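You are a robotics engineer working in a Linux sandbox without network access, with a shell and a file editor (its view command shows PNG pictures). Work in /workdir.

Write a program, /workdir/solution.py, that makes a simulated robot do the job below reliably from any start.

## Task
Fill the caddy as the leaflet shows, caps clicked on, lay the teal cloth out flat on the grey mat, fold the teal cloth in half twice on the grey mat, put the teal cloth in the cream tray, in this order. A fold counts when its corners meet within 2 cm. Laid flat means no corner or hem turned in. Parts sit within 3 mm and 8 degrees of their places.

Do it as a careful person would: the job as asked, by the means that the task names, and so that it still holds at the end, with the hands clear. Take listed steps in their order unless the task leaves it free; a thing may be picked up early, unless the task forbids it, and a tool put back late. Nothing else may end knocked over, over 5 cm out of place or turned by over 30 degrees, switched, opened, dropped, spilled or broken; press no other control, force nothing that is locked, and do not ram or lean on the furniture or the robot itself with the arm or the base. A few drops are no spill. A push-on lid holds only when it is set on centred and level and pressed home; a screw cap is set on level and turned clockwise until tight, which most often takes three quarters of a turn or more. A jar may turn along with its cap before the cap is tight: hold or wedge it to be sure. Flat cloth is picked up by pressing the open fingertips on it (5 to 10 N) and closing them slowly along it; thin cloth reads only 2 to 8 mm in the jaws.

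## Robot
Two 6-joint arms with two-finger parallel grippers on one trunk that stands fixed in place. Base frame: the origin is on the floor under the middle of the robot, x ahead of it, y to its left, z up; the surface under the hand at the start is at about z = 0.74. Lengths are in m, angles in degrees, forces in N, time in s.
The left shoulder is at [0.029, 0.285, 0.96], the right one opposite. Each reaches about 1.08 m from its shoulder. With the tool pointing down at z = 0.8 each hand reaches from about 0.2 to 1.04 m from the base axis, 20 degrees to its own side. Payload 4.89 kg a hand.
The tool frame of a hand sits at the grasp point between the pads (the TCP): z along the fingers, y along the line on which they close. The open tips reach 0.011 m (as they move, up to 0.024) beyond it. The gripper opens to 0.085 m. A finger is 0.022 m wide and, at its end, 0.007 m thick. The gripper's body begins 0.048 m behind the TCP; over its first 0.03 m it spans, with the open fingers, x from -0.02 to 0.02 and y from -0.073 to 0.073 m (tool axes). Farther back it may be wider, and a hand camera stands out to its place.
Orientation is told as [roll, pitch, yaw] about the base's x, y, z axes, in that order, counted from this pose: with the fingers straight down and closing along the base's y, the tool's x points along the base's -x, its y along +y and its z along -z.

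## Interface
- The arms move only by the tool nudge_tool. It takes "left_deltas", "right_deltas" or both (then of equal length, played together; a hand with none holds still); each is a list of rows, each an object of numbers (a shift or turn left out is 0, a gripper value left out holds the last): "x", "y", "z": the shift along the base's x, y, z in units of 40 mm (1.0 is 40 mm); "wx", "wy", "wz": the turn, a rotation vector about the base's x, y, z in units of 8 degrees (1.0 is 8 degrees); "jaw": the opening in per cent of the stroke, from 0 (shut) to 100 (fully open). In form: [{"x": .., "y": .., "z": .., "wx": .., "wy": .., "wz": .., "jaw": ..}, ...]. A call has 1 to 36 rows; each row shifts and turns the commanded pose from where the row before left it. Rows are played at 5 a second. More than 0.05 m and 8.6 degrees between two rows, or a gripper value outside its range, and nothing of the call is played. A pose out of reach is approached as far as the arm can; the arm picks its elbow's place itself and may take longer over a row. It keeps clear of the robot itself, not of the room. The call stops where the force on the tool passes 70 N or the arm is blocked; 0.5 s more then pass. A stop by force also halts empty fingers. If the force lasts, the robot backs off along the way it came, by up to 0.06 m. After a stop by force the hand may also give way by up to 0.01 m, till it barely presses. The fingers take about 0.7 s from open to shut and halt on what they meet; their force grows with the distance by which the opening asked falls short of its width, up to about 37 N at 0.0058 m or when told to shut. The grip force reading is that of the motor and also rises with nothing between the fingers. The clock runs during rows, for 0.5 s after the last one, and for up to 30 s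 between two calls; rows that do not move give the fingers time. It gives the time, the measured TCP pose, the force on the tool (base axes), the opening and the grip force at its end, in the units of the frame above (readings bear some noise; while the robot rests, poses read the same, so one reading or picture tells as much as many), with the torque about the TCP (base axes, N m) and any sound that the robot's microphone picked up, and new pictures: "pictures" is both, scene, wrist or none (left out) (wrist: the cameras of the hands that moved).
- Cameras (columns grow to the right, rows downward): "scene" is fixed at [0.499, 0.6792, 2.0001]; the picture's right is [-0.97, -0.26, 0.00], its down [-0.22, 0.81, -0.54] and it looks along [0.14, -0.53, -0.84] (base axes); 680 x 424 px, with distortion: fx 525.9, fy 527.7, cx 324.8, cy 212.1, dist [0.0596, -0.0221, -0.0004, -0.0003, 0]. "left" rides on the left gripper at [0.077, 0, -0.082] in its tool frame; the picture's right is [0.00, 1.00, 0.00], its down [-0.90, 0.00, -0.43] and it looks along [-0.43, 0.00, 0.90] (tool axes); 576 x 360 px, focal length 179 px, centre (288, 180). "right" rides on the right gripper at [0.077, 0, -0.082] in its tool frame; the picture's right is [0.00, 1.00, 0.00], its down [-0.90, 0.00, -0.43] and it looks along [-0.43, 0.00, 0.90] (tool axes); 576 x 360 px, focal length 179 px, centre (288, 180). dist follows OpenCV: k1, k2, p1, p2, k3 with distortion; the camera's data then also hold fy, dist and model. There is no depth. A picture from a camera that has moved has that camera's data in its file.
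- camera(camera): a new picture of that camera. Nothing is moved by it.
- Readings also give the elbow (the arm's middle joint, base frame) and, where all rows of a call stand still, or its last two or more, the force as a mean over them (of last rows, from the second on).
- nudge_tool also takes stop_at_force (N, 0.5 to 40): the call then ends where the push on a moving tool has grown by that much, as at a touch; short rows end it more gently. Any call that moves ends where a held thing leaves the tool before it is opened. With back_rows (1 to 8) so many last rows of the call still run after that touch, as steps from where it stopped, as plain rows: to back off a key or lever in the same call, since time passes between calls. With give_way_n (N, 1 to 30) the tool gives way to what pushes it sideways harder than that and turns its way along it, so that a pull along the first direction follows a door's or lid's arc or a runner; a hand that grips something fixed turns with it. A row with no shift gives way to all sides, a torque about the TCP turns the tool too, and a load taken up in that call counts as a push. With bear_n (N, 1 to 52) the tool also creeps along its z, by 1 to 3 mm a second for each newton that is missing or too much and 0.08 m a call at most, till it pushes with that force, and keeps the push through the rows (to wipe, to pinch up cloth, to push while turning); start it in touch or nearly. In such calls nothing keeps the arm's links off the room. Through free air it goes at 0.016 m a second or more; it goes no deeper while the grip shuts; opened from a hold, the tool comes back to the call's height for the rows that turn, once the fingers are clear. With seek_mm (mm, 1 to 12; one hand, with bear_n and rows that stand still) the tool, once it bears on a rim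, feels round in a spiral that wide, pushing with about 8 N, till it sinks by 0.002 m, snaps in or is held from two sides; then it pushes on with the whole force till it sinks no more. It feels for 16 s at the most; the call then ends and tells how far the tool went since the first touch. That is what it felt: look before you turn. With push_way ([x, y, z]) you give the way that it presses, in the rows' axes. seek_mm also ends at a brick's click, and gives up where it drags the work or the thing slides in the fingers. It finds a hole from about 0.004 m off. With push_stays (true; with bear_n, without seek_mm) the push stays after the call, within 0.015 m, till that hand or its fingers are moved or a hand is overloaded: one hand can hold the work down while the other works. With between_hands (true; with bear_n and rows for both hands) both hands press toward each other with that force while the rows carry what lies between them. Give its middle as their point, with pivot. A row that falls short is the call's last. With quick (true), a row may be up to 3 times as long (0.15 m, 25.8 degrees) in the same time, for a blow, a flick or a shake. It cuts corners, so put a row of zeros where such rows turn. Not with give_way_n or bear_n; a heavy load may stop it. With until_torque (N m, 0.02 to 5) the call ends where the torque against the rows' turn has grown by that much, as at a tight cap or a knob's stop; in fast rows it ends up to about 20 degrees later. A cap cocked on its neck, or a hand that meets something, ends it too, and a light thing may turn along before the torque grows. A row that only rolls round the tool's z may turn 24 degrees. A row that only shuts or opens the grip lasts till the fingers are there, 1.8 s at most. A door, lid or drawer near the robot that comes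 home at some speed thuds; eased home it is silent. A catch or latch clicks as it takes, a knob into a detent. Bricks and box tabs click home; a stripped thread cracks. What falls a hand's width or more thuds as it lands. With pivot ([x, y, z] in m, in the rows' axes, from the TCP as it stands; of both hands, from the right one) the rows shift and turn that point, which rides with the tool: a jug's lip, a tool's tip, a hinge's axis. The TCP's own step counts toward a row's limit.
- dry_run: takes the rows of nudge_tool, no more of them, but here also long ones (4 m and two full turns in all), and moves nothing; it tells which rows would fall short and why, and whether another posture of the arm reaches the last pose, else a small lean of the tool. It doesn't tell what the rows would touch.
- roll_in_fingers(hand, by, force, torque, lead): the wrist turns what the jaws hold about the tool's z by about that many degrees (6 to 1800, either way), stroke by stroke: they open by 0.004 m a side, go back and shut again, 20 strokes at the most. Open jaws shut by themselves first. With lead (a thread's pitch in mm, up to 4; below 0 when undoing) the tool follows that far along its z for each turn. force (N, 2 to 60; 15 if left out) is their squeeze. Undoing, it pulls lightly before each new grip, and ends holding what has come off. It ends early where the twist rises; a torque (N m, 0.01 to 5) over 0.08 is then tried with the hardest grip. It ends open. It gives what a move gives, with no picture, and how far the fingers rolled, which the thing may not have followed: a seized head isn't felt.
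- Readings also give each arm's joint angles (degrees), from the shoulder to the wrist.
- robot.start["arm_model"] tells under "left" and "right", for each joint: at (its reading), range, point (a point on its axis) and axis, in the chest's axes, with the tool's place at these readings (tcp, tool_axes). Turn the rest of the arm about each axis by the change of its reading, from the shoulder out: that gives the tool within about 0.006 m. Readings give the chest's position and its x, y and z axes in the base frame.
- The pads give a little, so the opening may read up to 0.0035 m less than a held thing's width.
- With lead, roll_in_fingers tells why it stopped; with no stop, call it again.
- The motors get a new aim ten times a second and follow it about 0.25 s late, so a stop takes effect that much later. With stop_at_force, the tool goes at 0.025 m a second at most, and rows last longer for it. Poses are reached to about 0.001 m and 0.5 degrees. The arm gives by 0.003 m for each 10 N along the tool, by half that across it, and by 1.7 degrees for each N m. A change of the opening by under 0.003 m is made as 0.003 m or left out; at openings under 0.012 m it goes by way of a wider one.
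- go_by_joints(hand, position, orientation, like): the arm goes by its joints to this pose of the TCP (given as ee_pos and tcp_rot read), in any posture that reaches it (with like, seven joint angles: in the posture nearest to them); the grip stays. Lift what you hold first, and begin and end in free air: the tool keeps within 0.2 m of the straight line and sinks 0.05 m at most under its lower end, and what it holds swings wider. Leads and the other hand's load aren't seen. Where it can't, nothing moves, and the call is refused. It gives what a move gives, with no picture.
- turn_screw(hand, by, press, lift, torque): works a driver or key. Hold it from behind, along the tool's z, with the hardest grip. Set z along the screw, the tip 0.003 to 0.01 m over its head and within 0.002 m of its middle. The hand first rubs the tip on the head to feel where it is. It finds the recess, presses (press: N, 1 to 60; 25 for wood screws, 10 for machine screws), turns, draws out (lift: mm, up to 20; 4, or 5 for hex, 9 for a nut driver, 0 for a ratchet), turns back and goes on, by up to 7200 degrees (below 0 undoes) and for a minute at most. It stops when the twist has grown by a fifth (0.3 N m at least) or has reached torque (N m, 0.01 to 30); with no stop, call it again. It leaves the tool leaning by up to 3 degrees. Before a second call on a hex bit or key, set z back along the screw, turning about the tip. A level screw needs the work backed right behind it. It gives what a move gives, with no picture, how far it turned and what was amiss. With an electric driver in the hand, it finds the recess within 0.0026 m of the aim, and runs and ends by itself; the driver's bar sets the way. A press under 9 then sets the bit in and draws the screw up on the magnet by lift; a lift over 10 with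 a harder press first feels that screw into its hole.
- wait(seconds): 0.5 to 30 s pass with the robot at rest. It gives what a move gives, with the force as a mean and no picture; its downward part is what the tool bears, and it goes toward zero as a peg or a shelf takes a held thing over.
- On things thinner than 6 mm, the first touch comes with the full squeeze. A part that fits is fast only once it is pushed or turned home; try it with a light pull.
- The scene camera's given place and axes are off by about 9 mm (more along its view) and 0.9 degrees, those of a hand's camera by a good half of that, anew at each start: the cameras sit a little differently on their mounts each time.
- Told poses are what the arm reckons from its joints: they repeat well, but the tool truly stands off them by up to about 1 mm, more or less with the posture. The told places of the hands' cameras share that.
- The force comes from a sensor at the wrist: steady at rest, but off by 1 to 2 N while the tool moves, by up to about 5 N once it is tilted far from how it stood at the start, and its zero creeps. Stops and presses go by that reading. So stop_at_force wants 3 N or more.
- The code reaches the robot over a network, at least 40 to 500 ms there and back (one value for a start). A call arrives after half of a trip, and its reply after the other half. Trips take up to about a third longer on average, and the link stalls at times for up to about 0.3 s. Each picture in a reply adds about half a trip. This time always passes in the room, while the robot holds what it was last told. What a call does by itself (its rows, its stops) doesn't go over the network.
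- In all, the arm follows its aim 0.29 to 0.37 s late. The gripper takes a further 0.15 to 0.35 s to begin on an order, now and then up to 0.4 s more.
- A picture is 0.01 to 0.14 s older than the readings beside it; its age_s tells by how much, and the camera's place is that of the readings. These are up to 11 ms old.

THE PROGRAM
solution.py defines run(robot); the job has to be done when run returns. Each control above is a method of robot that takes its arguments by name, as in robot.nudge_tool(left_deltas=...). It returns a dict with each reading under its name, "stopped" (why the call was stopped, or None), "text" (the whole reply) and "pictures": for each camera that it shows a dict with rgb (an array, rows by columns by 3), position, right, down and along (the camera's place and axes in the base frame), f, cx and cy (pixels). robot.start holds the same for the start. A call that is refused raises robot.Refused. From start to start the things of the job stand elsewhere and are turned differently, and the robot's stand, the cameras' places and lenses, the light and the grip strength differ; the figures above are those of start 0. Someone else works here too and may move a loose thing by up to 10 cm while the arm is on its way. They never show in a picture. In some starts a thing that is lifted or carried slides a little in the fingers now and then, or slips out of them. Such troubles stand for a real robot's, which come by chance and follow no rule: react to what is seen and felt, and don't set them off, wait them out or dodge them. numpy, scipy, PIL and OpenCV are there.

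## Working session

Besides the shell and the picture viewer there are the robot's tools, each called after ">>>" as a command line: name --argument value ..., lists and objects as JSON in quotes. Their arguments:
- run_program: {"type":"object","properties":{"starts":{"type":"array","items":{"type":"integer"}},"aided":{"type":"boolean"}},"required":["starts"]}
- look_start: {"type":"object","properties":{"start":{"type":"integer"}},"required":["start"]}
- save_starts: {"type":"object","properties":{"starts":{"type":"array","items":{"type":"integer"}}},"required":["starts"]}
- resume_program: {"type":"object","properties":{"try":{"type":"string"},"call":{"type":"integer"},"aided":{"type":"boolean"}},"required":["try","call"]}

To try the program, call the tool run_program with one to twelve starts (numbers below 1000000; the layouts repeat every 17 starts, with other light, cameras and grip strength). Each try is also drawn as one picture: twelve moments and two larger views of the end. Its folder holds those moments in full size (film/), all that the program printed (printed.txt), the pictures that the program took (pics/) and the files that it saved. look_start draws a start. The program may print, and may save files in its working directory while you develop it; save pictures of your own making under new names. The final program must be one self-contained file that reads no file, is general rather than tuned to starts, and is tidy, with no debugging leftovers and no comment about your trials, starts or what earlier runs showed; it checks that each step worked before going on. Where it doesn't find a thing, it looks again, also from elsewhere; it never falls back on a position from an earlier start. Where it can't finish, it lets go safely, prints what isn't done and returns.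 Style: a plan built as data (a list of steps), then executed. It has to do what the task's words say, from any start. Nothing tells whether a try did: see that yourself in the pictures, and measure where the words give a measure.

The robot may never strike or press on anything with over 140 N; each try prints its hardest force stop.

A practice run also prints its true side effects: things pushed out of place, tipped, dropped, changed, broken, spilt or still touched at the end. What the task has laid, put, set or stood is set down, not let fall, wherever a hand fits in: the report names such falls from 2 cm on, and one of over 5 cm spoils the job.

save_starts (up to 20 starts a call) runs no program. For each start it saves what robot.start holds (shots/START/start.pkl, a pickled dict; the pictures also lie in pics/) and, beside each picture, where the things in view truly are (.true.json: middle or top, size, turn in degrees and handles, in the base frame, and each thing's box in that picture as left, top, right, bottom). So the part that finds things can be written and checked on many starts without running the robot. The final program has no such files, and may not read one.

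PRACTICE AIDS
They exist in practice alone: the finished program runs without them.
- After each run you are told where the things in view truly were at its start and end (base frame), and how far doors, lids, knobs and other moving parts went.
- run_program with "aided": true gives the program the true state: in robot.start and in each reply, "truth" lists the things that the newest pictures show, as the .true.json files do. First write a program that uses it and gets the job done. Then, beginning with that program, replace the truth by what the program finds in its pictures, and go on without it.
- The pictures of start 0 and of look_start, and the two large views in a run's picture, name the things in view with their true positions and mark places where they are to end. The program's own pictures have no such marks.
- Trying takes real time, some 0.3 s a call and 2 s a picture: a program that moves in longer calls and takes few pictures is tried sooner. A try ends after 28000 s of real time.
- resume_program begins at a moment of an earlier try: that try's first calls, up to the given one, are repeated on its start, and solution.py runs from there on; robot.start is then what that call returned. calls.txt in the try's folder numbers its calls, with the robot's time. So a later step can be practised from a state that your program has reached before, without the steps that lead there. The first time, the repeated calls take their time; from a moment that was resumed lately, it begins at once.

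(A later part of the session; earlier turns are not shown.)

```bash
cd /workdir; ls; ls dev; wc -l dev/*.py; cat mk.sh; cat dev/a_geom.py dev/b_view.py
```

```text
__pycache__
calls.py
dev
lg.sh
lib.py
logs.py
mk.sh
mont.py
pics
runs
sheet.py
shots
solution.py
start0
t_cal.py
t_geo.py
t_parts.py
truth.py
v
a_geom.py
b_view.py
c_rig.py
d_parts.py
devlog.py
e1.py
e2.py
e_room.py
f_caddy.py
g_cloth.py
h_handle.py
i_spread.py
lib0.py
x_c1.py
x_c2.py
x_c3.py
x_c4.py
x_c5.py
x_c6.py
x_c7.py
x_caddy.py
x_cal.py
x_f1.py
x_f2.py
x_f3.py
x_s1.py
x_util.py
  113 dev/a_geom.py
  238 dev/b_view.py
  105 dev/c_rig.py
  222 dev/d_parts.py
   66 dev/devlog.py
   18 dev/e1.py
   23 dev/e2.py
   79 dev/e_room.py
  211 dev/f_caddy.py
   64 dev/g_cloth.py
   86 dev/h_handle.py
  108 dev/i_spread.py
   56 dev/lib0.py
   56 dev/x_c1.py
   24 dev/x_c2.py
   28 dev/x_c3.py
   36 dev/x_c4.py
   22 dev/x_c5.py
   15 dev/x_c6.py
   10 dev/x_c7.py
    9 dev/x_caddy.py
   18 dev/x_cal.py
   27 dev/x_f1.py
   16 dev/x_f2.py
   13 dev/x_f3.py
   20 dev/x_s1.py
   29 dev/x_util.py
 1712 total
#!/bin/bash
# usage: mk.sh main-file...   (development build with logging)
cd /workdir; cat dev/[a-m]_*.py > lib.py; cat lib.py "$@" dev/devlog.py > solution.py; python3 -m py_compile solution.py
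printf 'def note(*a): print(*a)\ndef keep(n,i): cv2.imwrite("/workdir/v/k_"+n+".png",i)\n' >> lib.py
"""Fills the cleaning caddy, then spreads the teal cloth, folds it twice and puts it in the tray."""
from collections import namedtuple

import cv2
import numpy as np
from scipy import ndimage
from scipy.optimize import least_squares
from scipy.spatial.transform import Rotation

HANDS = ("left", "right")
OTHER = {"left": "right", "right": "left"}
SIDE = {"left": 1.0, "right": -1.0}
UP = np.array([0.0, 0.0, 1.0])
FINGERS_DOWN = np.diag([-1.0, 1.0, -1.0])
STROKE = 0.085

TABLE_Z = 0.74
MAT_SIDE, MAT_Z = 0.38, TABLE_Z + 0.002


class Failed(Exception):
    """A step can't be finished."""


# ---------------------------------------------------------------- geometry

def unit(v):
    return np.asarray(v, float) / max(np.linalg.norm(v), 1e-12)


def dist(a, b):
    return float(np.linalg.norm(np.subtract(a, b)))


def at(xy, z):
    return np.array([xy[0], xy[1], z], float)


def heading(degrees):
    return np.array([np.cos(np.radians(degrees)), np.sin(np.radians(degrees))])


def frame(degrees):
    return np.column_stack([heading(degrees), heading(degrees + 90)])


def bearing(v):
    return float(np.degrees(np.arctan2(v[1], v[0])))


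def wrap(degrees, period=360.0):
    return (degrees + period / 2) % period - period / 2


def across(v):
    return np.array([-v[1], v[0]])


def turn(rotvec_degrees):
    return Rotation.from_rotvec(rotvec_degrees, degrees=True).as_matrix()


def rotvec(matrix):
    return Rotation.from_matrix(matrix).as_rotvec(degrees=True)


def down(yaw=0.0, lean=(0.0, 0.0)):
    """Tool axes with the fingers down; lean is the way they point off plumb, its length in degrees."""
    return turn([lean[1], -lean[0], 0.0]) @ turn(yaw * UP) @ FINGERS_DOWN


def tip_reach(gap):
    """How far the finger tips stand beyond the TCP at this opening."""
    link = 0.0572
    return 0.024 - link + np.sqrt(link ** 2 - (gap / 2 - 0.005) ** 2)


class ArmModel:
    """Kinematics of one arm, to tell beforehand which poses it reaches."""

    def __init__(self, model, chest_position, chest_axes):
        chest = np.array(chest_axes, float).T
        self.used = [i for i, axis in enumerate(model["axis"]) if np.any(axis)]
        self.zero = np.array(model["at"])[self.used]
        self.range = np.array(model["range"])[self.used]
        self.points = np.array(model["point"])[self.used] @ chest.T + chest_position
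        self.axes = np.array(model["axis"])[self.used] @ chest.T
        self.tcp = chest @ model["tcp"] + chest_position
        self.tool = chest @ np.array(model["tool_axes"]).T

    def forward(self, joints):
        rotation, shift, axes, points = np.eye(3), np.zeros(3), [], []
        for step, axis, point in zip(turn(self.axes * (joints - self.zero)[:, None]), self.axes, self.points):
            axes.append(rotation @ axis)
            points.append(rotation @ point + shift)
            shift = shift + rotation @ (point - step @ point)
            rotation = rotation @ step
        return rotation @ self.tcp + shift, rotation @ self.tool, np.array(axes), np.array(points)

    def solve(self, position, axes, joints):
        """Joint angles for the pose, near the given ones; None if it is out of easy reach."""
        for _ in range(40):
            tcp, tool, joint_axes, points = self.forward(joints)
            error = np.r_[position - tcp, 0.3 * np.radians(rotvec(axes @ tool.T))]
            if np.linalg.norm(error) < 3e-4:
                within = np.all((joints > self.range[:, 0] + 3) & (joints < self.range[:, 1] - 3))
                return joints if within and joints[2] > 16 and 20 < joints[4] < 160 else None
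            jacobian = np.vstack([np.cross(joint_axes, tcp - points).T, 0.3 * joint_axes.T])
            step = np.degrees(np.linalg.solve(jacobian.T @ jacobian + 1e-4 * np.eye(6), jacobian.T @ error))
            joints = joints + step * min(1.0, 20 / np.abs(step).max())
        return None


# ---------------------------------------------------------------- pictures

MAT_GREY = np.array([160.0, 162.0, 166.0])
# Hue, half its range, and the saturation from which it counts.
HUES = {"red": (0, 12, 0.5), "orange": (24, 12, 0.58), "yellow": (50, 15, 0.48), "green": (128, 32, 0.3),
        "teal": (183, 13, 0.26), "blue": (222, 20, 0.36), "purple": (278, 32, 0.3)}


def ramp(value, zero, one):
    return np.clip((value - zero) / (one - zero), 0, 1)


def disc(radius):
    y, x = np.mgrid[-int(radius):int(radius) + 1, -int(radius):int(radius) + 1]
    return (np.hypot(x, y) <= radius).astype(np.uint8)


class Camera:
    """What has been learnt of a camera: how it really sits on its mount, and its colour cast."""

    def __init__(self):
        self.mount = np.zeros(6)
        self.gain = np.ones(3)


class View:
    """One picture, with the means to go between its pixels and the base frame."""

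    def __init__(self, picture, camera, gap=None):
        self.raw = np.asarray(picture["rgb"], np.float32)
        self.camera = camera
        self.told_axes = Rotation.from_matrix(
            np.column_stack([picture["right"], picture["down"], picture["along"]])).as_matrix()
        self.told_origin = np.array(picture["position"], float)
        self.focal = np.array([picture["f"], picture.get("fy", picture["f"])])
        self.centre = np.array([picture["cx"], picture["cy"]]) - 0.5
        self.radial = np.asarray(picture.get("dist", np.zeros(5)))[:2]
        self.gap = gap
        self.clear = np.ones(self.raw.shape[:2], np.float32)
        self.refresh()

    def refresh(self):
        self.axes, self.origin = self.pose(self.camera.mount)
        self.rgb = self.raw * self.camera.gain.astype(np.float32)
        self.colours = {}
        if self.gap is not None:
            self.hide_gripper(self.gap)

    def pose(self, mount):
        return self.told_axes @ turn(mount[3:]), self.told_origin + self.told_axes @ mount[:3]

    def hide_gripper(self, gap):
        """Marks the pixels that a hand's own gripper may cover."""
        to_camera = np.array([[0.0, 1.0, 0.0], [-0.903, 0.0, -0.43], [-0.43, 0.0, 0.903]])
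        half, tip, mount = gap / 2, tip_reach(gap), self.camera.mount
        boxes = [((-0.022, 0.022), (-0.04, 0.04), (-0.075, -0.046))]
        for s in (-1, 1):
            boxes.append(((-0.011, 0.011), (s * half, s * (half + 0.007)), (tip - 0.04, tip - 0.003)))
            boxes.append(((-0.008, 0.008), (s * half, s * (half + 0.014)), (tip - 0.04, tip - 0.012)))
            boxes.append(((-0.014, 0.014), (s * 0.7 * half, s * (half + 0.028)), (-0.06, tip - 0.041)))
        covered = np.zeros(self.raw.shape[:2], np.uint8)
        for box in boxes:
            corners = np.array(np.meshgrid(*box)).reshape(3, -1).T
            q = ((corners - [0.077, 0.0, -0.082]) @ to_camera.T - mount[:3]) @ turn(mount[3:])
            pixels = q[:, :2] / q[:, 2:] * self.focal + self.centre
            cv2.fillConvexPoly(covered, cv2.convexHull(np.round(pixels).astype(np.int32)), 1)
        self.clear = 1 - cv2.dilate(covered, disc(3 if mount.any() else 18)).astype(np.float32)

    def colour(self, name):
        """How surely each pixel has this colour, from 0 to 1."""
        if name not in self.colours:
            hue, saturation, value = cv2.split(cv2.cvtColor(cv2.GaussianBlur(self.rgb, (0, 0), 0.5), cv2.COLOR_RGB2HSV))
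            if name == "pale":
                likeness = ramp(saturation, 0.26, 0.14) * ramp(value, 70, 100)
            elif name == "wood":
                likeness = ramp(np.abs(wrap(hue - 18)), 25, 15) * ramp(saturation, 0.18, 0.26) * ramp(value, 35, 55)
            elif name == "edge":
                likeness = ramp(cv2.morphologyEx(np.log(value * (1 - saturation) + 10), cv2.MORPH_GRADIENT, disc(1)), 0.04, 0.2)
            else:
                middle, width, least = HUES[name]
                likeness = (ramp(np.abs(wrap(hue - middle)), 1.3 * width, 0.7 * width)
                            * ramp(saturation, least - 0.09, least + 0.09) * ramp(saturation * value, 8, 20))
            self.colours[name] = likeness.astype(np.float32)
        return self.colours[name]

    def project(self, points, mount=None):
        axes, origin = (self.axes, self.origin) if mount is None else self.pose(mount)
        q = (np.asarray(points) - origin) @ axes
        flat = q[..., :2] / np.maximum(q[..., 2:], 1e-4)
        r2 = np.minimum((flat ** 2).sum(-1, keepdims=True), 1.5)
        return flat * (1 + self.radial[0] * r2 + self.radial[1] * r2 ** 2) * self.focal + self.centre

    def rays(self, pixels, mount=None):
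        axes = self.axes if mount is None else self.pose(mount)[0]
        flat = (np.asarray(pixels, float) - self.centre) / self.focal
        r2 = (flat ** 2).sum(-1, keepdims=True)
        flat = flat / (1 + self.radial[0] * r2 + self.radial[1] * r2 ** 2)
        return np.concatenate([flat, np.ones_like(r2)], -1) @ axes.T

    def on_plane(self, pixels, z, mount=None):
        origin = self.origin if mount is None else self.pose(mount)[1]
        rays = self.rays(pixels, mount)
        return (origin + rays * (z - origin[2]) / np.minimum(rays[..., 2:], -1e-6))[..., :2]

    def sample(self, pixels, image=None):
        """The image (the colours, if none is given) at these pixels; zero outside the picture."""
        image = self.rgb if image is None else image
        flat = np.clip(pixels, -9, 9999).reshape(-1, 2).astype(np.float32)
        padded = np.pad(flat, ((0, -len(flat) % 1024), (0, 0))).reshape(-1, 1024, 2)
        values = cv2.remap(image, padded, None, cv2.INTER_LINEAR)
        return values.reshape(-1, *image.shape[2:])[:len(flat)].reshape(pixels.shape[:-1] + image.shape[2:])

    def sees(self, pixels):
        return self.sample(pixels, self.clear) > 0.99


class Grid:
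    """A rectangle of the table as a raster: rows run along x, columns along y."""

    def __init__(self, low, high, cell):
        self.low, self.cell = np.array(low, float), cell
        self.xy = np.stack(np.meshgrid(np.arange(low[0], high[0], cell), np.arange(low[1], high[1], cell),
                                       indexing="ij"), -1)

    def pixels(self, view, z):
        return view.project(lifted(self.xy, z))

    def best(self, score):
        return self.xy[np.unravel_index(np.argmax(score), score.shape)].copy()

    def index(self, xy):
        return (np.asarray(xy) - self.low) / self.cell

    def read(self, image, xy):
        return ndimage.map_coordinates(np.asarray(image, np.float32), np.moveaxis(self.index(xy), -1, 0), order=1)


def lifted(xy, z):
    return np.concatenate([xy, np.broadcast_to(z, xy.shape[:-1])[..., None]], -1)


def square_outline(centre, yaw, side, count, margin):
    """Points along the four sides of a square, and the outward direction at each."""
    normals = np.repeat([heading(yaw + 90 * k) for k in range(4)], count, 0)
    along = np.tile(np.linspace(-1, 1, count) * (side / 2 - margin), 4)[:, None]
    return centre + normals * side / 2 + along * normals[:, ::-1] * [-1, 1], normals


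def square_search(grid, image, side, band):
    """Centre, yaw and contrast of the square that is highest in the image just inside its edge, against outside."""
    reach = int(0.75 * side / grid.cell) + int(band / grid.cell) + 1
    offsets = np.stack(np.mgrid[-reach:reach + 1, -reach:reach + 1], -1) * grid.cell
    found = []
    for yaw in np.arange(-45, 45, 3.0):
        edge = np.maximum(np.abs(offsets @ heading(yaw)), np.abs(offsets @ heading(yaw + 90))) - side / 2
        inside, outside = (edge < 0) & (edge > -band), (edge > 0) & (edge < band)
        kernel = (inside / inside.sum() - outside / outside.sum()).astype(np.float32)
        score = cv2.filter2D(image.astype(np.float32), -1, kernel, borderType=cv2.BORDER_CONSTANT)
        found.append((score.max(), yaw, grid.best(score)))
    contrast, yaw, centre = max(found, key=lambda f: f[0])
    return centre, yaw, contrast


def edge_pixels(view, image, points, normals, reach):
    """Where the image falls most steeply on the way outward through each point: pixels, and by how much it falls."""
    start = view.project(points)
    way = view.project(points + normals * 1e-3) - start
    span = np.clip(np.linalg.norm(way, axis=-1, keepdims=True) * reach / 1e-3, 2.0, 25.0)
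    way = way / np.maximum(np.linalg.norm(way, axis=-1, keepdims=True), 1e-9)
    pixels = start[:, None] + (np.linspace(-1, 1, 41) * span)[..., None] * way[:, None]
    fall = view.sample(pixels - 0.8 * way[:, None], image) - view.sample(pixels + 0.8 * way[:, None], image)
    top = fall.max(1, keepdims=True)
    peak = np.argmax(fall, 1)
    close = np.abs(np.arange(41) - peak[:, None]) * span / 20 < 1.8
    weight = np.clip(fall - 0.6 * top, 0, None) * close + 1e-9
    found = (pixels * weight[..., None]).sum(1) / weight.sum(1, keepdims=True)
    seen = view.sees(found - 3 * way) & view.sees(found + 3 * way) & (peak > 0) & (peak < 40)
    return found, np.where(seen, top[:, 0], 0.0), way


def warmth(rgb):
    return (rgb[..., 0] - rgb[..., 2]) / (rgb[..., 0] + rgb[..., 2] + 10)


Square = namedtuple("Square", "centre yaw")


def find_mat(views):
    """The grey mat, roughly: a square of its size that is paler and cooler than the wood around it."""
    grid = Grid((0.1, -0.9), (1.4, 0.9), 0.005)
    total, count = 0.0, 0.0
    for view in views:
        pixels = grid.pixels(view, MAT_Z)
        rgb, seen = view.sample(pixels), view.sees(pixels)
        wood = np.clip((warmth(rgb) - 0.08) / 0.08, 0, 1)
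        pale = np.clip((rgb.min(-1) - 90) / 30, 0, 1) * (1 - wood)
        total, count = total + (pale - wood) * seen, count + seen
    centre, yaw, contrast = square_search(grid, total / np.maximum(count, 1), MAT_SIDE, 0.025)
    return Square(centre, yaw) if contrast > 0.7 else None


def calibrate(camera, views, mat):
    """Fits the camera's mount and the mat's place to the mat's edges in several views; None if they don't agree."""
    values = np.r_[camera.mount, mat.centre, mat.yaw, MAT_SIDE]
    spread = np.r_[[0.006] * 3, [0.8] * 3]
    for reach, tolerance in ((0.03, 3.0), (0.012, 0.7), (0.004, 0.3), (0.003, 0.2)):
        points, normals = square_outline(values[6:8], values[8], values[9], 60, 0.025)
        sides, edges = np.repeat(np.arange(4), 60), []
        for view in views:
            found, fall, way = edge_pixels(view, view.rgb[..., 2].copy(), lifted(points, MAT_Z), lifted(normals, 0), reach)
            inner, outer = view.sample(found - 3 * way), view.sample(found + 3 * way)
            good = (fall > 20) & (warmth(outer) - warmth(inner) > 0.1) & (inner.min(1) > 90)
            size = np.linalg.norm(view.on_plane(found + way, MAT_Z) - view.on_plane(found, MAT_Z), axis=1)
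            edges.append((view, found[good], sides[good], size[good]))

        def misfit(v):
            outward = np.array([heading(v[8] + 90 * k) for k in range(4)])
            off = [(((view.on_plane(found, MAT_Z, v[:6]) - v[6:8]) * outward[side]).sum(1) - v[9] / 2) / size
                   for view, found, side, size in edges]
            return np.concatenate(off + [0.2 * v[:6] / spread, [0.2 * (v[9] - MAT_SIDE) / 0.001]])

        fit = least_squares(misfit, values, loss="cauchy", f_scale=tolerance, x_scale=np.r_[spread, 0.01, 0.01, 1, 0.01])
        values = fit.x
        camera.mount = values[:6]
        for view in views:
            view.refresh()
    if np.sum(np.abs(fit.fun) < 0.4) < 80 * len(views):
        camera.mount = np.zeros(6)
        return None
    inside = lifted(square_outline(values[6:8], values[8], 0.6 * MAT_SIDE, 30, 0)[0], MAT_Z)
    greys = np.vstack([v.sample(v.project(inside), v.raw)[v.sees(v.project(inside))] for v in views])
    camera.gain = MAT_GREY / np.median(greys, 0)
    for view in views:
        view.refresh()
    calibrate.fit = fit  #DEV
    return Square(values[6:8], values[8])
```

```bash
cd /workdir; cat dev/c_rig.py dev/e_room.py
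```

```text
# ---------------------------------------------------------------- moving the arms

Pose = namedtuple("Pose", "position axes gap", defaults=(None, None))
ROW_SHIFT, ROW_TURN, MOST_ROWS = 0.04, 8.0, 36


class Rig:
    """The robot, driven by absolute poses."""

    def __init__(self, robot):
        self.robot = robot
        self.reply = robot.start
        self.cameras = {name: Camera() for name in HANDS + ("scene",)}
        self.models = {hand: ArmModel(robot.start["arm_model"][hand], robot.start["chest position"],
                                      robot.start["chest axes"]) for hand in HANDS}

    def position(self, hand):
        return np.array(self.reply[hand + "_ee_pos"], float)

    def axes(self, hand):
        return Rotation.from_euler("xyz", self.reply[hand + "_tcp_rot"], degrees=True).as_matrix() @ FINGERS_DOWN

    def gap(self, hand):
        return self.reply[hand + "_finger_gap"]

    def force(self, hand):
        return np.array(self.reply.get(hand + "_mean force", self.reply[hand + "_contact_force"]), float)

    def reaches(self, hand, position, axes):
        model = self.models[hand]
        return model.solve(np.asarray(position), axes, model.zero) is not None

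    def leaning(self, hand, positions, axes, level=False):
        """The axes, leant away from the shoulder no more than it takes to reach all the positions.

        With level, both finger tips stay equally high."""
        positions = np.atleast_2d(positions)
        hinge = at(-across(unit(positions.mean(0)[:2] - self.models[hand].points[0, :2])), 0)
        if level:
            hinge = axes[:, 1] * np.sign(hinge @ axes[:, 1])
        for degrees in range(0, 56, 5):
            leant = turn(hinge * degrees) @ axes
            if all(self.reaches(hand, p, leant) for p in positions):
                return leant
        return self.leaning(hand, positions, axes) if level else leant

    def yaw(self, hand):
        return wrap(bearing(self.axes(hand)[:, 1]) - 90)

    def rows(self, paths, step, still):
        """Rows that take each hand through its poses; the hands pass their n-th poses together."""
        now = {hand: Pose(self.position(hand), self.axes(hand), self.gap(hand)) for hand in paths}
        rows = {hand: [] for hand in paths}
        for k in range(max(map(len, paths.values()))):
            legs = {}
            for hand, path in paths.items():
                goal, here = path[min(k, len(path) - 1)], now[hand]
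                now[hand] = Pose(*(old if new is None else new for old, new in zip(here, goal)))
                legs[hand] = (now[hand].position - here.position, self.twist(here.axes, now[hand].axes), goal.gap)
            count = max(1, *(int(np.ceil(max(np.linalg.norm(shift) / step, np.linalg.norm(twist) / ROW_TURN) - 1e-6))
                             for shift, twist, _ in legs.values()))
            for hand, (shift, twist, gap) in legs.items():
                row = dict(zip(("x", "y", "z", "wx", "wy", "wz"),
                               (np.r_[shift / ROW_SHIFT, twist / ROW_TURN] / count).tolist()))
                if gap is not None:
                    row["jaw"] = float(np.clip(100 * gap / STROKE, 0, 100))
                rows[hand] += [dict(row) for _ in range(count)]
        return {hand: rows[hand] + [{} for _ in range(still)] for hand in paths}

    @staticmethod
    def twist(start, goal):
        """The turn between two tool attitudes that doesn't pass the end of the wrist's range."""
        vector = rotvec(goal @ start.T)
        change = bearing(-goal[:, 0]) - bearing(-start[:, 0])
        if abs(change) > 170 and change * vector[2] < 0 and np.linalg.norm(vector) > 90:
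            return vector - 360 * unit(vector)
        return vector

    def play(self, rows, **options):
        count = len(next(iter(rows.values())))
        for first in range(0, count, MOST_ROWS):
            part = {hand + "_deltas": own[first:first + MOST_ROWS] for hand, own in rows.items()}
            self.reply = self.robot.nudge_tool(**part, **options)
            if self.reply["stopped"] or "out of reach" in self.reply["text"]:
                return False
        return True

    def move(self, step=ROW_SHIFT, still=0, options=None, **paths):
        """Moves hands through poses (one or a list each); False if the robot stopped on the way."""
        paths = {hand: [path] if isinstance(path, Pose) else path for hand, path in paths.items()}
        return self.play(self.rows(paths, step, still), **(options or {}))

    def go(self, hand, *poses, step=ROW_SHIFT, still=0, **options):
        return self.move(step, still, options, **{hand: list(poses)})

    def set_gap(self, **gaps):
        self.play({hand: [{"jaw": float(np.clip(100 * gap / STROKE, 0, 100))}] for hand, gap in gaps.items()})

    def view(self, name, picture):
        return View(picture, self.cameras[name], self.gap(name) if name in HANDS else None)

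    def look(self, name):
        return self.view(name, self.robot.camera(camera=name)["pictures"][name])


# ---------------------------------------------------------------- the workplace

TRAVEL_Z = 0.93


class Workplace:
    """The robot and what it knows of the table."""

    def __init__(self, robot):
        self.rig = Rig(robot)
        self.mat = self.table = self.caddy = self.tray = None
        self.standing = {}
        self.placed = {}

    def spot(self, ahead, left):
        """A point of the table, counted from the middle of the mat."""
        return self.mat.centre + frame(self.mat.yaw) @ [ahead, left]

    def grid(self, cell):
        corners = np.array([self.spot(x, y) for x in (self.table.low[0], self.table.high[0])
                            for y in (self.table.low[1], self.table.high[1])])
        return Grid(corners.min(0), corners.max(0), cell)

    def hover(self, hand, xy, z, yaw=0.0, gap=STROKE, lean=(0.0, 0.0)):
        return Pose(at(xy, z), self.rig.leaning(hand, at(xy, z), down(yaw, lean)), gap)

    def travel(self, hand, pose, height=TRAVEL_Z):
        """The way to a pose over everything that stands on the table."""
        here, goal = self.rig.position(hand), pose.position
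        if dist(here[:2], goal[:2]) < 0.01:
            return [pose]
        way = []
        if here[2] < height - 0.01:
            way.append(Pose(at(here, height), self.rig.leaning(hand, at(here, height), self.rig.axes(hand))))
        if goal[2] < height - 0.01:
            way.append(Pose(at(goal, height), self.rig.leaning(hand, at(goal, height), pose.axes), pose.gap))
        return way + [pose]

    def fly(self, height=TRAVEL_Z, still=0, **poses):
        return self.rig.move(still=still, **{hand: self.travel(hand, pose, height) for hand, pose in poses.items()})

    def look_from(self, hand, pose, height=TRAVEL_Z):
        self.fly(height, 1, **{hand: pose})
        return self.rig.look(hand)

    def parked(self, hand, gap=STROKE):
        return self.hover(hand, self.spot(-0.17, 0.38 * SIDE[hand]), 1.0, gap=gap)


def get_bearings(place):
    """Finds the mat and the table, and learns on the mat's edges how the hand cameras sit."""
    rig = place.rig
    views = [rig.view(name, picture) for name, picture in rig.robot.start["pictures"].items()]
    for ahead in (0.45, 0.6, 0.7):
        place.mat = find_mat(views)
        if place.mat:
            break
        rig.move(still=1, **{hand: place.hover(hand, (ahead, 0.25 * SIDE[hand]), 1.1) for hand in HANDS})
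        views = [rig.look(name) for name in rig.cameras]
    if not place.mat:
        raise Failed("the grey mat is not to be seen")

    views, mats = {hand: [] for hand in HANDS}, {}
    for shift in (0.0, 0.03, -0.04):
        for ahead, out, z, yaw, lean in ((-0.04, 0.17, 1.0, 0, 0), (-0.04, 0.17, 0.94, 75, 0), (0.0, 0.17, 0.89, 0, -20),
                                         (-0.04, 0.17, 0.94, -75, 0), (-0.1, 0.3, 0.98, 0, -10)):
            rig.move(still=2, **{hand: place.hover(hand, place.spot(ahead + shift, out * SIDE[hand]), z, yaw * SIDE[hand],
                                                   lean=(lean, 0)) for hand in HANDS})
            for hand in HANDS:
                views[hand].append(rig.look(hand))
        mats = {hand: calibrate(rig.cameras[hand], views[hand], place.mat) for hand in HANDS}
        if all(mats.values()):
            place.mat = Square(*np.array([np.mean(values, 0) for values in zip(*mats.values())], object))
            place.table = find_table(views["left"] + views["right"], place.mat)
            note(place.mat, place.table[1:], [rig.cameras[h].mount for h in HANDS])  #DEV
            return
    raise Failed("the hand cameras can't be lined up on the mat")
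```

```bash
cd /workdir; cat dev/g_cloth.py dev/h_handle.py dev/i_spread.py dev/x_util.py dev/x_s1.py dev/devlog.py
```

```text
# ---------------------------------------------------------------- seeing the cloth

CLOTH_SIDE = 0.295
CLOTH_Z = MAT_Z + 0.001
Tip = namedtuple("Tip", "xy inward angle hems")


class Outline:
    """The cloth's silhouette on the table, as a closed line of evenly spaced points."""
    STEP = 0.002

    def __init__(self, grid, likeness):
        self.grid = grid
        labels, count = ndimage.label(cv2.morphologyEx((likeness > 0.5).astype(np.uint8), cv2.MORPH_OPEN, disc(1.5)))
        self.mask = ndimage.binary_fill_holes(labels == 1 + np.argmax(np.bincount(labels.ravel(), minlength=2)[1:]))
        self.area = self.mask.sum() * grid.cell ** 2
        if self.area < 0.001:
            self.points = None
            return
        self.centre = grid.xy[self.mask].mean(0)
        line = max(cv2.findContours(self.mask.astype(np.uint8), cv2.RETR_EXTERNAL, cv2.CHAIN_APPROX_NONE)[0], key=len)
        line = ndimage.gaussian_filter1d(grid.low + line[:, 0, ::-1] * grid.cell, 1.0, axis=0, mode="wrap")
        if cv2.contourArea(line.astype(np.float32), oriented=True) < 0:
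            line = line[::-1]
        way = np.r_[0, np.cumsum(np.linalg.norm(np.diff(line, axis=0), axis=1))]
        self.points = np.column_stack([np.interp(np.arange(0, way[-1], self.STEP), way, line[:, k]) for k in (0, 1)])

    def along(self, index, length):
        return self.points[(index + int(round(length / self.STEP))) % len(self.points)]

    def tip(self, index, length=0.03):
        xy = self.points[index]
        hems = [unit(self.along(index, s * length) - self.along(index, s * 0.004)) for s in (1, -1)]
        angle = (bearing(hems[1]) - bearing(hems[0])) % 360
        return Tip(xy, heading(bearing(hems[0]) + angle / 2), angle, hems)

    def end(self, way, slack=0.02):
        """The sharpest point among those that lie farthest this way."""
        reach = self.points @ way
        near = np.flatnonzero(reach > reach.max() - slack)
        return self.tip(min(near, key=lambda k: self.tip(k, 0.016).angle - 1500 * reach[k]))


def see_cloth(place, views, around=None, reach=0.3):
    grid = place.grid(0.002) if around is None else Grid(around - reach, around + reach, 0.001)
    outline = Outline(grid, overhead(views, grid, "teal", CLOTH_Z))
    return outline if outline.points is not None else None


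def show(name, view, outline, marks=(), around=None, reach=0.25):  #DEV
    around = outline.centre if around is None else around  #DEV
    grid = Grid(around - reach, around + reach, reach / 200)  #DEV
    image = np.clip(view.sample(grid.pixels(view, CLOTH_Z)), 0, 255).astype(np.uint8)[::-1, ::-1, ::-1].copy()  #DEV
    dot = lambda xy: tuple(399 - int(v) for v in np.round(grid.index(xy))[::-1])  #DEV
    if outline is not None:  #DEV
        for p in outline.points[::3]: cv2.circle(image, dot(p), 0, (0, 255, 255))  #DEV
    for p in marks: cv2.circle(image, dot(p), 3, (0, 0, 255), -1)  #DEV
    t = getattr(globals().get('SPY'), 'truth', {}).get('teal cloth')  #DEV
    for k, p in enumerate(t['own_corners'] if t else []):  #DEV
        q = view.on_plane(view.project(np.array(p)), CLOTH_Z)  #DEV
        cv2.circle(image, dot(q), 4, (255, 0, 255), 1); cv2.putText(image, str(k), dot(q + [0, .008]), 0, .4, (255, 0, 255))  #DEV
    keep(name, image)  #DEV


# ---------------------------------------------------------------- handling the cloth

PINCH_GAP = 0.04
PINCH_FORCE = 8
EMPTY_GAP = 0.0005
LOW_TRAVEL_Z = 0.86
DOWNWARD = [0, 0, -1]


class Lost(Exception):
    """The cloth isn't in the fingers, or doesn't lie as it should."""


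def closing_along(way, about=0.0):
    """The yaw nearest to the given one at which the fingers close along this direction."""
    return about + wrap(bearing(way) - 90 - about, 180)


def tips_over(place, hand, xy, height, axes, gap=0.0):
    """The pose with the lowest edge of the finger tips so high over this point of the mat."""
    point = at(xy, MAT_Z + height)
    leant = axes
    for _ in range(2):
        tcp = point - tip_reach(gap) * leant[:, 2] + 0.011 * abs(leant[2, 0]) * UP
        leant = place.rig.leaning(hand, [tcp, tcp + 0.02 * UP], axes, level=height < 0.05)
    return Pose(point - tip_reach(gap) * leant[:, 2] + 0.011 * abs(leant[2, 0]) * UP, leant)


def tips_of(rig, hand):
    return rig.position(hand) + tip_reach(rig.gap(hand)) * rig.axes(hand)[:, 2] - MAT_Z * UP


def press_on(place, grips, gap, force, clear=0.006):
    """Sets the open finger tips of one or both hands on the cloth. A grip is a point and the tool's axes."""
    rig = place.rig
    low = {hand: tips_over(place, hand, xy, clear, axes, gap) for hand, (xy, axes) in grips.items()}
    place.fly(LOW_TRAVEL_Z, **{hand: Pose(pose.position + 0.03 * UP, pose.axes, gap) for hand, pose in low.items()})
    rig.move(0.015, 1, **low)
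    rig.play({hand: [{}] * 5 for hand in grips}, bear_n=force, push_way=DOWNWARD)


def pinch(place, grips, gap=PINCH_GAP, clear=0.006):
    """Gathers the cloth under the finger tips and lifts it a little. Gives the hands that hold it."""
    rig = place.rig
    press_on(place, grips, gap, PINCH_FORCE, clear)
    for _ in range(4):
        count = 2 + int(max(map(rig.gap, grips)) / 0.008)
        rows = {hand: [{"jaw": float(100 * g / STROKE)} for g in np.linspace(rig.gap(hand), 0, count + 1)[1:]] + [{}] * 2
                for hand in grips}
        if rig.play(rows, bear_n=PINCH_FORCE, push_way=DOWNWARD):
            break
    rig.move(0.008, 2, **{hand: Pose(rig.position(hand) + 0.016 * UP, gap=0.0) for hand in grips})
    note('gaps', {h: rig.gap(h) for h in grips})  #DEV
    return [hand for hand in grips if rig.gap(hand) > EMPTY_GAP]


def carry(place, step=ROW_SHIFT, still=0, **paths):
    """Moves hands that hold the cloth, and makes sure that they still do."""
    arrived = place.rig.move(step, still, **paths)
    if not arrived or any(place.rig.gap(hand) < EMPTY_GAP for hand in paths):
        raise Lost("the cloth slipped from the fingers")


def release(place, *hands, gap=0.035):
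    rig = place.rig
    rig.set_gap(**{hand: gap for hand in hands})
    rig.move(0.025, **{hand: Pose(rig.position(hand) - 0.05 * rig.axes(hand)[:, 2]) for hand in hands})


def abreast(place, middle, angle, width, height, axes):
    """Both hands side by side, facing this way, with their finger tips so far apart."""
    return {hand: tips_over(place, hand, middle + SIDE[hand] * width / 2 * heading(angle + 90), height, axes[hand])
            for hand in HANDS}


def aside(place, hand):
    return place.hover(hand, place.spot(-0.12, 0.33 * SIDE[hand]), 0.95)


def look_at_cloth(place, hand, xy, z=0.93):
    view = place.look_from(hand, place.hover(hand, xy + [0.04, 0.0], z), z)
    outline = see_cloth(place, [view], xy)
    if outline is None:
        raise Lost("the cloth isn't where it was laid")
    outline.view = view  #DEV
    return outline


# ---------------------------------------------------------------- spreading the cloth

INSET = 0.045
LANE = -0.09
DIAGONAL = 0.41


def take_tip(place, hand, tip):
    """Pinches the cloth a little way in from a point of its outline."""
    way = across(tip.inward) if VARIANT and tip.angle > 70 else tip.inward
    for extra in (0.0, 0.008):
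        grip = (tip.xy + (INSET + extra) * tip.inward, down(closing_along(way, -20 * SIDE[hand])))
        if pinch(place, {hand: grip}, PINCH_GAP + 2 * extra, 0.01):
            return
    raise Lost("the cloth can't be pinched up")


def put_down(place, hand):
    rig = place.rig
    rig.go(hand, tips_over(place, hand, tips_of(rig, hand), 0.012, down(rig.yaw(hand))), step=0.025)
    release(place, hand)


def trail(place, hand):
    """Lets the cloth hang from the hand and drags it down along the mat: its lowest corner comes to lie last."""
    rig, side, other = place.rig, SIDE[hand], OTHER[hand]
    axes = down(rig.yaw(hand))

    def over(left, height):
        return tips_over(place, hand, place.spot(LANE, 0.03 + left * side), height, axes)

    place.fly(**{other: aside(place, other)})
    carry(place, **{hand: [tips_over(place, hand, tips_of(rig, hand), 0.2, axes), over(-0.14, 0.41)]}, still=2)
    carry(place, 0.03, **{hand: [over(-0.14, 0.37), over(0.17, 0.08), over(0.22, 0.07)]})
    outline = look_at_cloth(place, other, place.spot(LANE, -0.06 * side), 0.91)
    tip = outline.end(-side * heading(place.mat.yaw + 90))
    length = dist(at(tip.xy, 0), tips_of(rig, hand))
    note('trail', round(length, 3), round(tip.angle), held(place))  #DEV
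    show('trail', outline.view, outline, [tip.xy], place.spot(LANE, 0.03), .22)  #DEV
    return tip, length


def stretch(place, axes, height, most):
    """Lifts the cloth with both hands and draws them apart till it is taut. Gives the width at which it just is."""
    rig, middle = place.rig, place.spot(-0.03, 0.0)
    width = max(0.17, min(dist(*(tips_of(rig, hand) for hand in HANDS)), most) - 0.035)
    now = sum(tips_of(rig, hand) for hand in HANDS)[:2] / 2
    poses = [abreast(place, xy, place.mat.yaw, width, h, axes) for xy, h in ((now, 0.14), (middle, height))]
    carry(place, 0.03, 2, **{hand: [pose[hand] for pose in poses] for hand in HANDS})

    def pull():
        return (rig.force("right") - rig.force("left"))[:2] @ heading(place.mat.yaw + 90) / 2

    slack = pull()
    while width < most:
        width += 0.012
        carry(place, still=3, **abreast(place, middle, place.mat.yaw, width, height, axes))
        if pull() - slack > 0.9:
            break
    note('stretch', round(width, 3), round(pull() - slack, 1), round(slack, 1))  #DEV
    return width - 0.008 - 0.004 * (pull() - slack)


def drag_down(place, axes, width, start, end, length, last_height):
    """Lays what hangs from both hands by drawing it toward the robot as they sink."""
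    steps = ((start, length + 0.03), (start, length), (max(end, start - length) + 0.02, 0.05), (end, last_height))
    poses = [abreast(place, place.spot(x, 0.0), place.mat.yaw, width, h, axes) for x, h in steps]
    carry(place, 0.025, **{hand: [pose[hand] for pose in poses] for hand in HANDS})


def take_diagonal(place, hand):
    """From one hold anywhere, goes from corner to corner till the hands hold two opposite ones."""
    for _ in range(5):
        tip, length = trail(place, hand)
        if length > DIAGONAL - INSET - 0.035:
            take_tip(place, OTHER[hand], tip)
            return
        put_down(place, hand)
        place.fly(**{hand: aside(place, hand)})
        hand = OTHER[hand]
        take_tip(place, hand, tip)
    raise Lost("the cloth doesn't hang out to its length")


def take_neighbours(place):
    """From two opposite corners, lays a triangle and moves the right hand to its point."""
    rig = place.rig
    axes = {hand: down(rig.yaw(hand)) for hand in HANDS}
    width = stretch(place, axes, 0.25, DIAGONAL - INSET)
    drag_down(place, axes, width, 0.09, -0.15, 0.21, 0.014)
    release(place, "right")
    outline = look_at_cloth(place, "right", place.spot(0.0, -0.03))
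    tip = outline.end(heading(place.mat.yaw))
    show('triangle', outline.view, outline, [tip.xy], place.spot(-.02, 0), .22)  #DEV
    take_tip(place, "right", tip)
    return {hand: down(rig.yaw(hand) - 45) for hand in HANDS}


def lay_over_edge(place, axes):
    """Lays the cloth down with its held hem beyond the table's edge, where that falls straight by its own weight."""
    rig, edge = place.rig, place.table.low[0]
    width = stretch(place, axes, 0.31, CLOTH_SIDE - 0.03)
    scenepic(place, 'hang', .95); note('held', held(place))  #DEV
    drag_down(place, axes, width, edge + 0.25, edge - 0.035, 0.26, 0.01)
    rig.set_gap(left=0.04, right=0.04)
    rig.move(0.025, **{hand: Pose(rig.position(hand) + 0.06 * UP) for hand in HANDS})
def overview(place,name,hand='left'):
    rig=place.rig
    place.fly(**{h:aside(place,h) for h in HANDS})
    view=place.look_from(hand,place.hover(hand,place.spot(-.02,0),.98))
    o=see_cloth(place,[view],place.spot(0,0)); t=SPY.truth.get('teal cloth',{}); note(name,round(o.area,4),t.get('own_corners'),t.get('lies_open'),t.get('top_z'))
    show(name,view,o,[],place.spot(-.02,0),.22)
    place.fly(**{hand:place.hover(hand,place.spot(-.05,.2*SIDE[hand]),.95)})
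    return o
def truth(): return np.array(SPY.truth['teal cloth']['own_corners'])
def held(place):
    if 'teal cloth' not in SPY.truth: return None
    c=truth()-MAT_Z*UP; out={}
    for h in HANDS:
        if place.rig.gap(h)<.01:
            d=np.linalg.norm(c-tips_of(place.rig,h),axis=1); out[h[0]]=(int(d.argmin()),int(d.min()*1000))
    return out
def handpics(place,name):
    ims=[np.clip(place.rig.look(h).raw[90:290,188:388,::-1],0,255).astype(np.uint8) for h in HANDS]
    keep(name,np.vstack([cv2.resize(i,(400,400))[100:300] for i in ims]))
def scenepic(place,name,z=.8):
    v=place.rig.look('scene'); u,w=v.project(at(place.spot(0,0),z)).astype(int)
    keep(name,cv2.resize(np.clip(v.raw[max(w-100,0):w+100,max(u-100,0):u+100,::-1],0,255).astype(np.uint8),(400,400),interpolation=cv2.INTER_CUBIC))
def rect(o):
    (cx,cy),(a,b),ang=cv2.minAreaRect((o.points*1000).astype(np.float32))
    if a<b: a,b,ang=b,a,ang+90
    return np.array([cx,cy])/1000,a/1000,b/1000,wrap(ang,180)
def edge_at(o,p,way):
    t=np.arange(0,.2,.0005); return t[np.argmax(o.grid.read(o.mask,p+t[:,None]*way)<.5)]
def corners(o): return {(a,b):o.end(unit([a,b]),.01) for a in (1,-1) for b in (1,-1)}
def run(robot):
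    global VARIANT, CLOTHLOG
    CLOTHLOG=False
    VARIANT=int(robot.start['left_ee_pos'][0]*1e4)%2; note('variant',VARIANT)
    place=Workplace(robot); rig=place.rig
    get_bearings(place)
    o=look_at_cloth(place,'left',place.spot(-.12,.3),.95)
    ks=[k for k in range(len(o.points)) if place.table.covers(o.points[k],-.02)]
    tip=o.tip(min(ks,key=lambda k:abs(o.tip(k,.016).angle-90)+abs(o.tip(k).angle-90)))
    show('heap',o.view,o,[tip.xy],None,.15)
    take_tip(place,'left',tip)
    take_diagonal(place,'left')
    axes=take_neighbours(place)
    lay_over_edge(place,axes)
    o=overview(place,'edge'); c=corners(o)
    side=unit(c[1,1].xy-c[1,-1].xy); out=-across(side)
    grips={h:(c[1,int(SIDE[h])].xy-out*.045-side*SIDE[h]*.06,down(closing_along(side))) for h in HANDS}
    press_on(place,grips,.07,9)
    rig.move(.01,1,dict(bear_n=9,push_way=DOWNWARD),**{h:Pose(rig.position(h)+[.15,0,0]) for h in HANDS})
    o=overview(place,'laid')

import pickle as _pickle, time as _time, traceback as _tb, builtins as _bi, sys as _sys
class _Spy:
    def __init__(s, robot):
        s._r=robot; s.start=robot.start; s.Refused=robot.Refused; s.n=0; s.f=open('log.pkl','wb'); s.t=open('log.txt','w'); s.truth={}
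        s._put(('start',{},robot.start))
    def _put(s,e):
        name,k,r=e; r=dict(r)
        for t in r.get('truth',[]): s.truth[t['name']+('_top' if 'top' in t else '')]=t
        if r.get('pictures'):
            r['pictures']={c:{**{a:b for a,b in p.items() if a!='rgb'},'png':cv2.imencode('.png',np.asarray(p['rgb']))[1]} for c,p in r['pictures'].items()}
        _pickle.dump((name,k,r),s.f); s.f.flush()
    def note(s,*a):
        with np.printoptions(precision=4,suppress=True): _bi.print('#',s.n,*a,file=s.t,flush=True)
    def __getattr__(s,name):
        fn=getattr(s._r,name)
        def call(**k):
            r=fn(**k); s.n+=1; s._put((name,k,r))
            who=_sys._getframe(1); names=[]
            while who and len(names)<7: names.append(who.f_code.co_name); who=who.f_back
            names=[n for n in names if n not in('play','move','go','look','run','_run','<module>','<listcomp>','<genexpr>')][:2]
            line=f"{s.n} {r.get('time','')} {name[:5]} {'<'.join(names)} {k.get('camera','')}"
            for h in('left','right'):
                if h+'_deltas' in k or (name=='wait'): line+=f" {h[0].upper()} {r[h+'_ee_pos']} {r[h+'_tcp_rot']} F{r.get(h+'_mean force',r[h+'_contact_force'])} g{r[h+'_finger_gap']} {r[h+'_grasp_force']}"
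            known=('time','left_','right_','chest','left joints','right joints','taken')
            line+=' '+' | '.join(l.replace('the force on the tool changed by as much as was asked; the commanded pose now lies on the row','TOUCH@').split('@')[0][:150] for l in r['text'].split('\n') if not l.startswith(known+('stops so far','hardest')))
            c=[t for t in r.get('truth',[]) if t['name']=='teal cloth']
            if c and CLOTHLOG: line+=f"\n      cloth {c[0]['own_corners']} {c[0]['lies_open']} {c[0]['top_z']}"
            _bi.print(line,file=s.t,flush=True)
            return r
        return call
CLOTHLOG=True
SPY=None
def note(*a):
    if SPY: SPY.note(*a)
    else: _bi.print(*a)
def keep(name,img):
    if SPY: cv2.imwrite(f'{SPY.n:04d}_{name}.png',img)
_run=run
def run(robot):
    global SPY
    SPY=_Spy(robot); t=_time.time()
    try: _run(SPY)
    except Exception: note(_tb.format_exc()); _bi.print('CRASH',_tb.format_exc()[-400:])
    _bi.print('real',round(_time.time()-t))
def resume(robot, folder):
    import os
    L=[]
    with open('/workdir/runs/'+folder+'/log.pkl','rb') as f:
        while len(L)<60:
            try: e=_pickle.load(f)
            except Exception: break
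            for p in (e[2].get('pictures') or {}).values():
                if 'png' in p: p['rgb']=cv2.imdecode(p.pop('png'),1)
            L.append(e)
    class Fake:
        start=L[0][2]; n=0
        def __getattr__(s,name):
            def call(**k):
                s.n+=1; return L[s.n][2]
            return call
    place=Workplace(Fake()); get_bearings(place)
    place.rig.robot=robot; place.rig.reply=robot.wait(seconds=0.5)
    return place
def cloth_truth(place,name='scene'):
    place.rig.look(name); t=SPY.truth['teal cloth']; return np.array(t['own_corners'])
```

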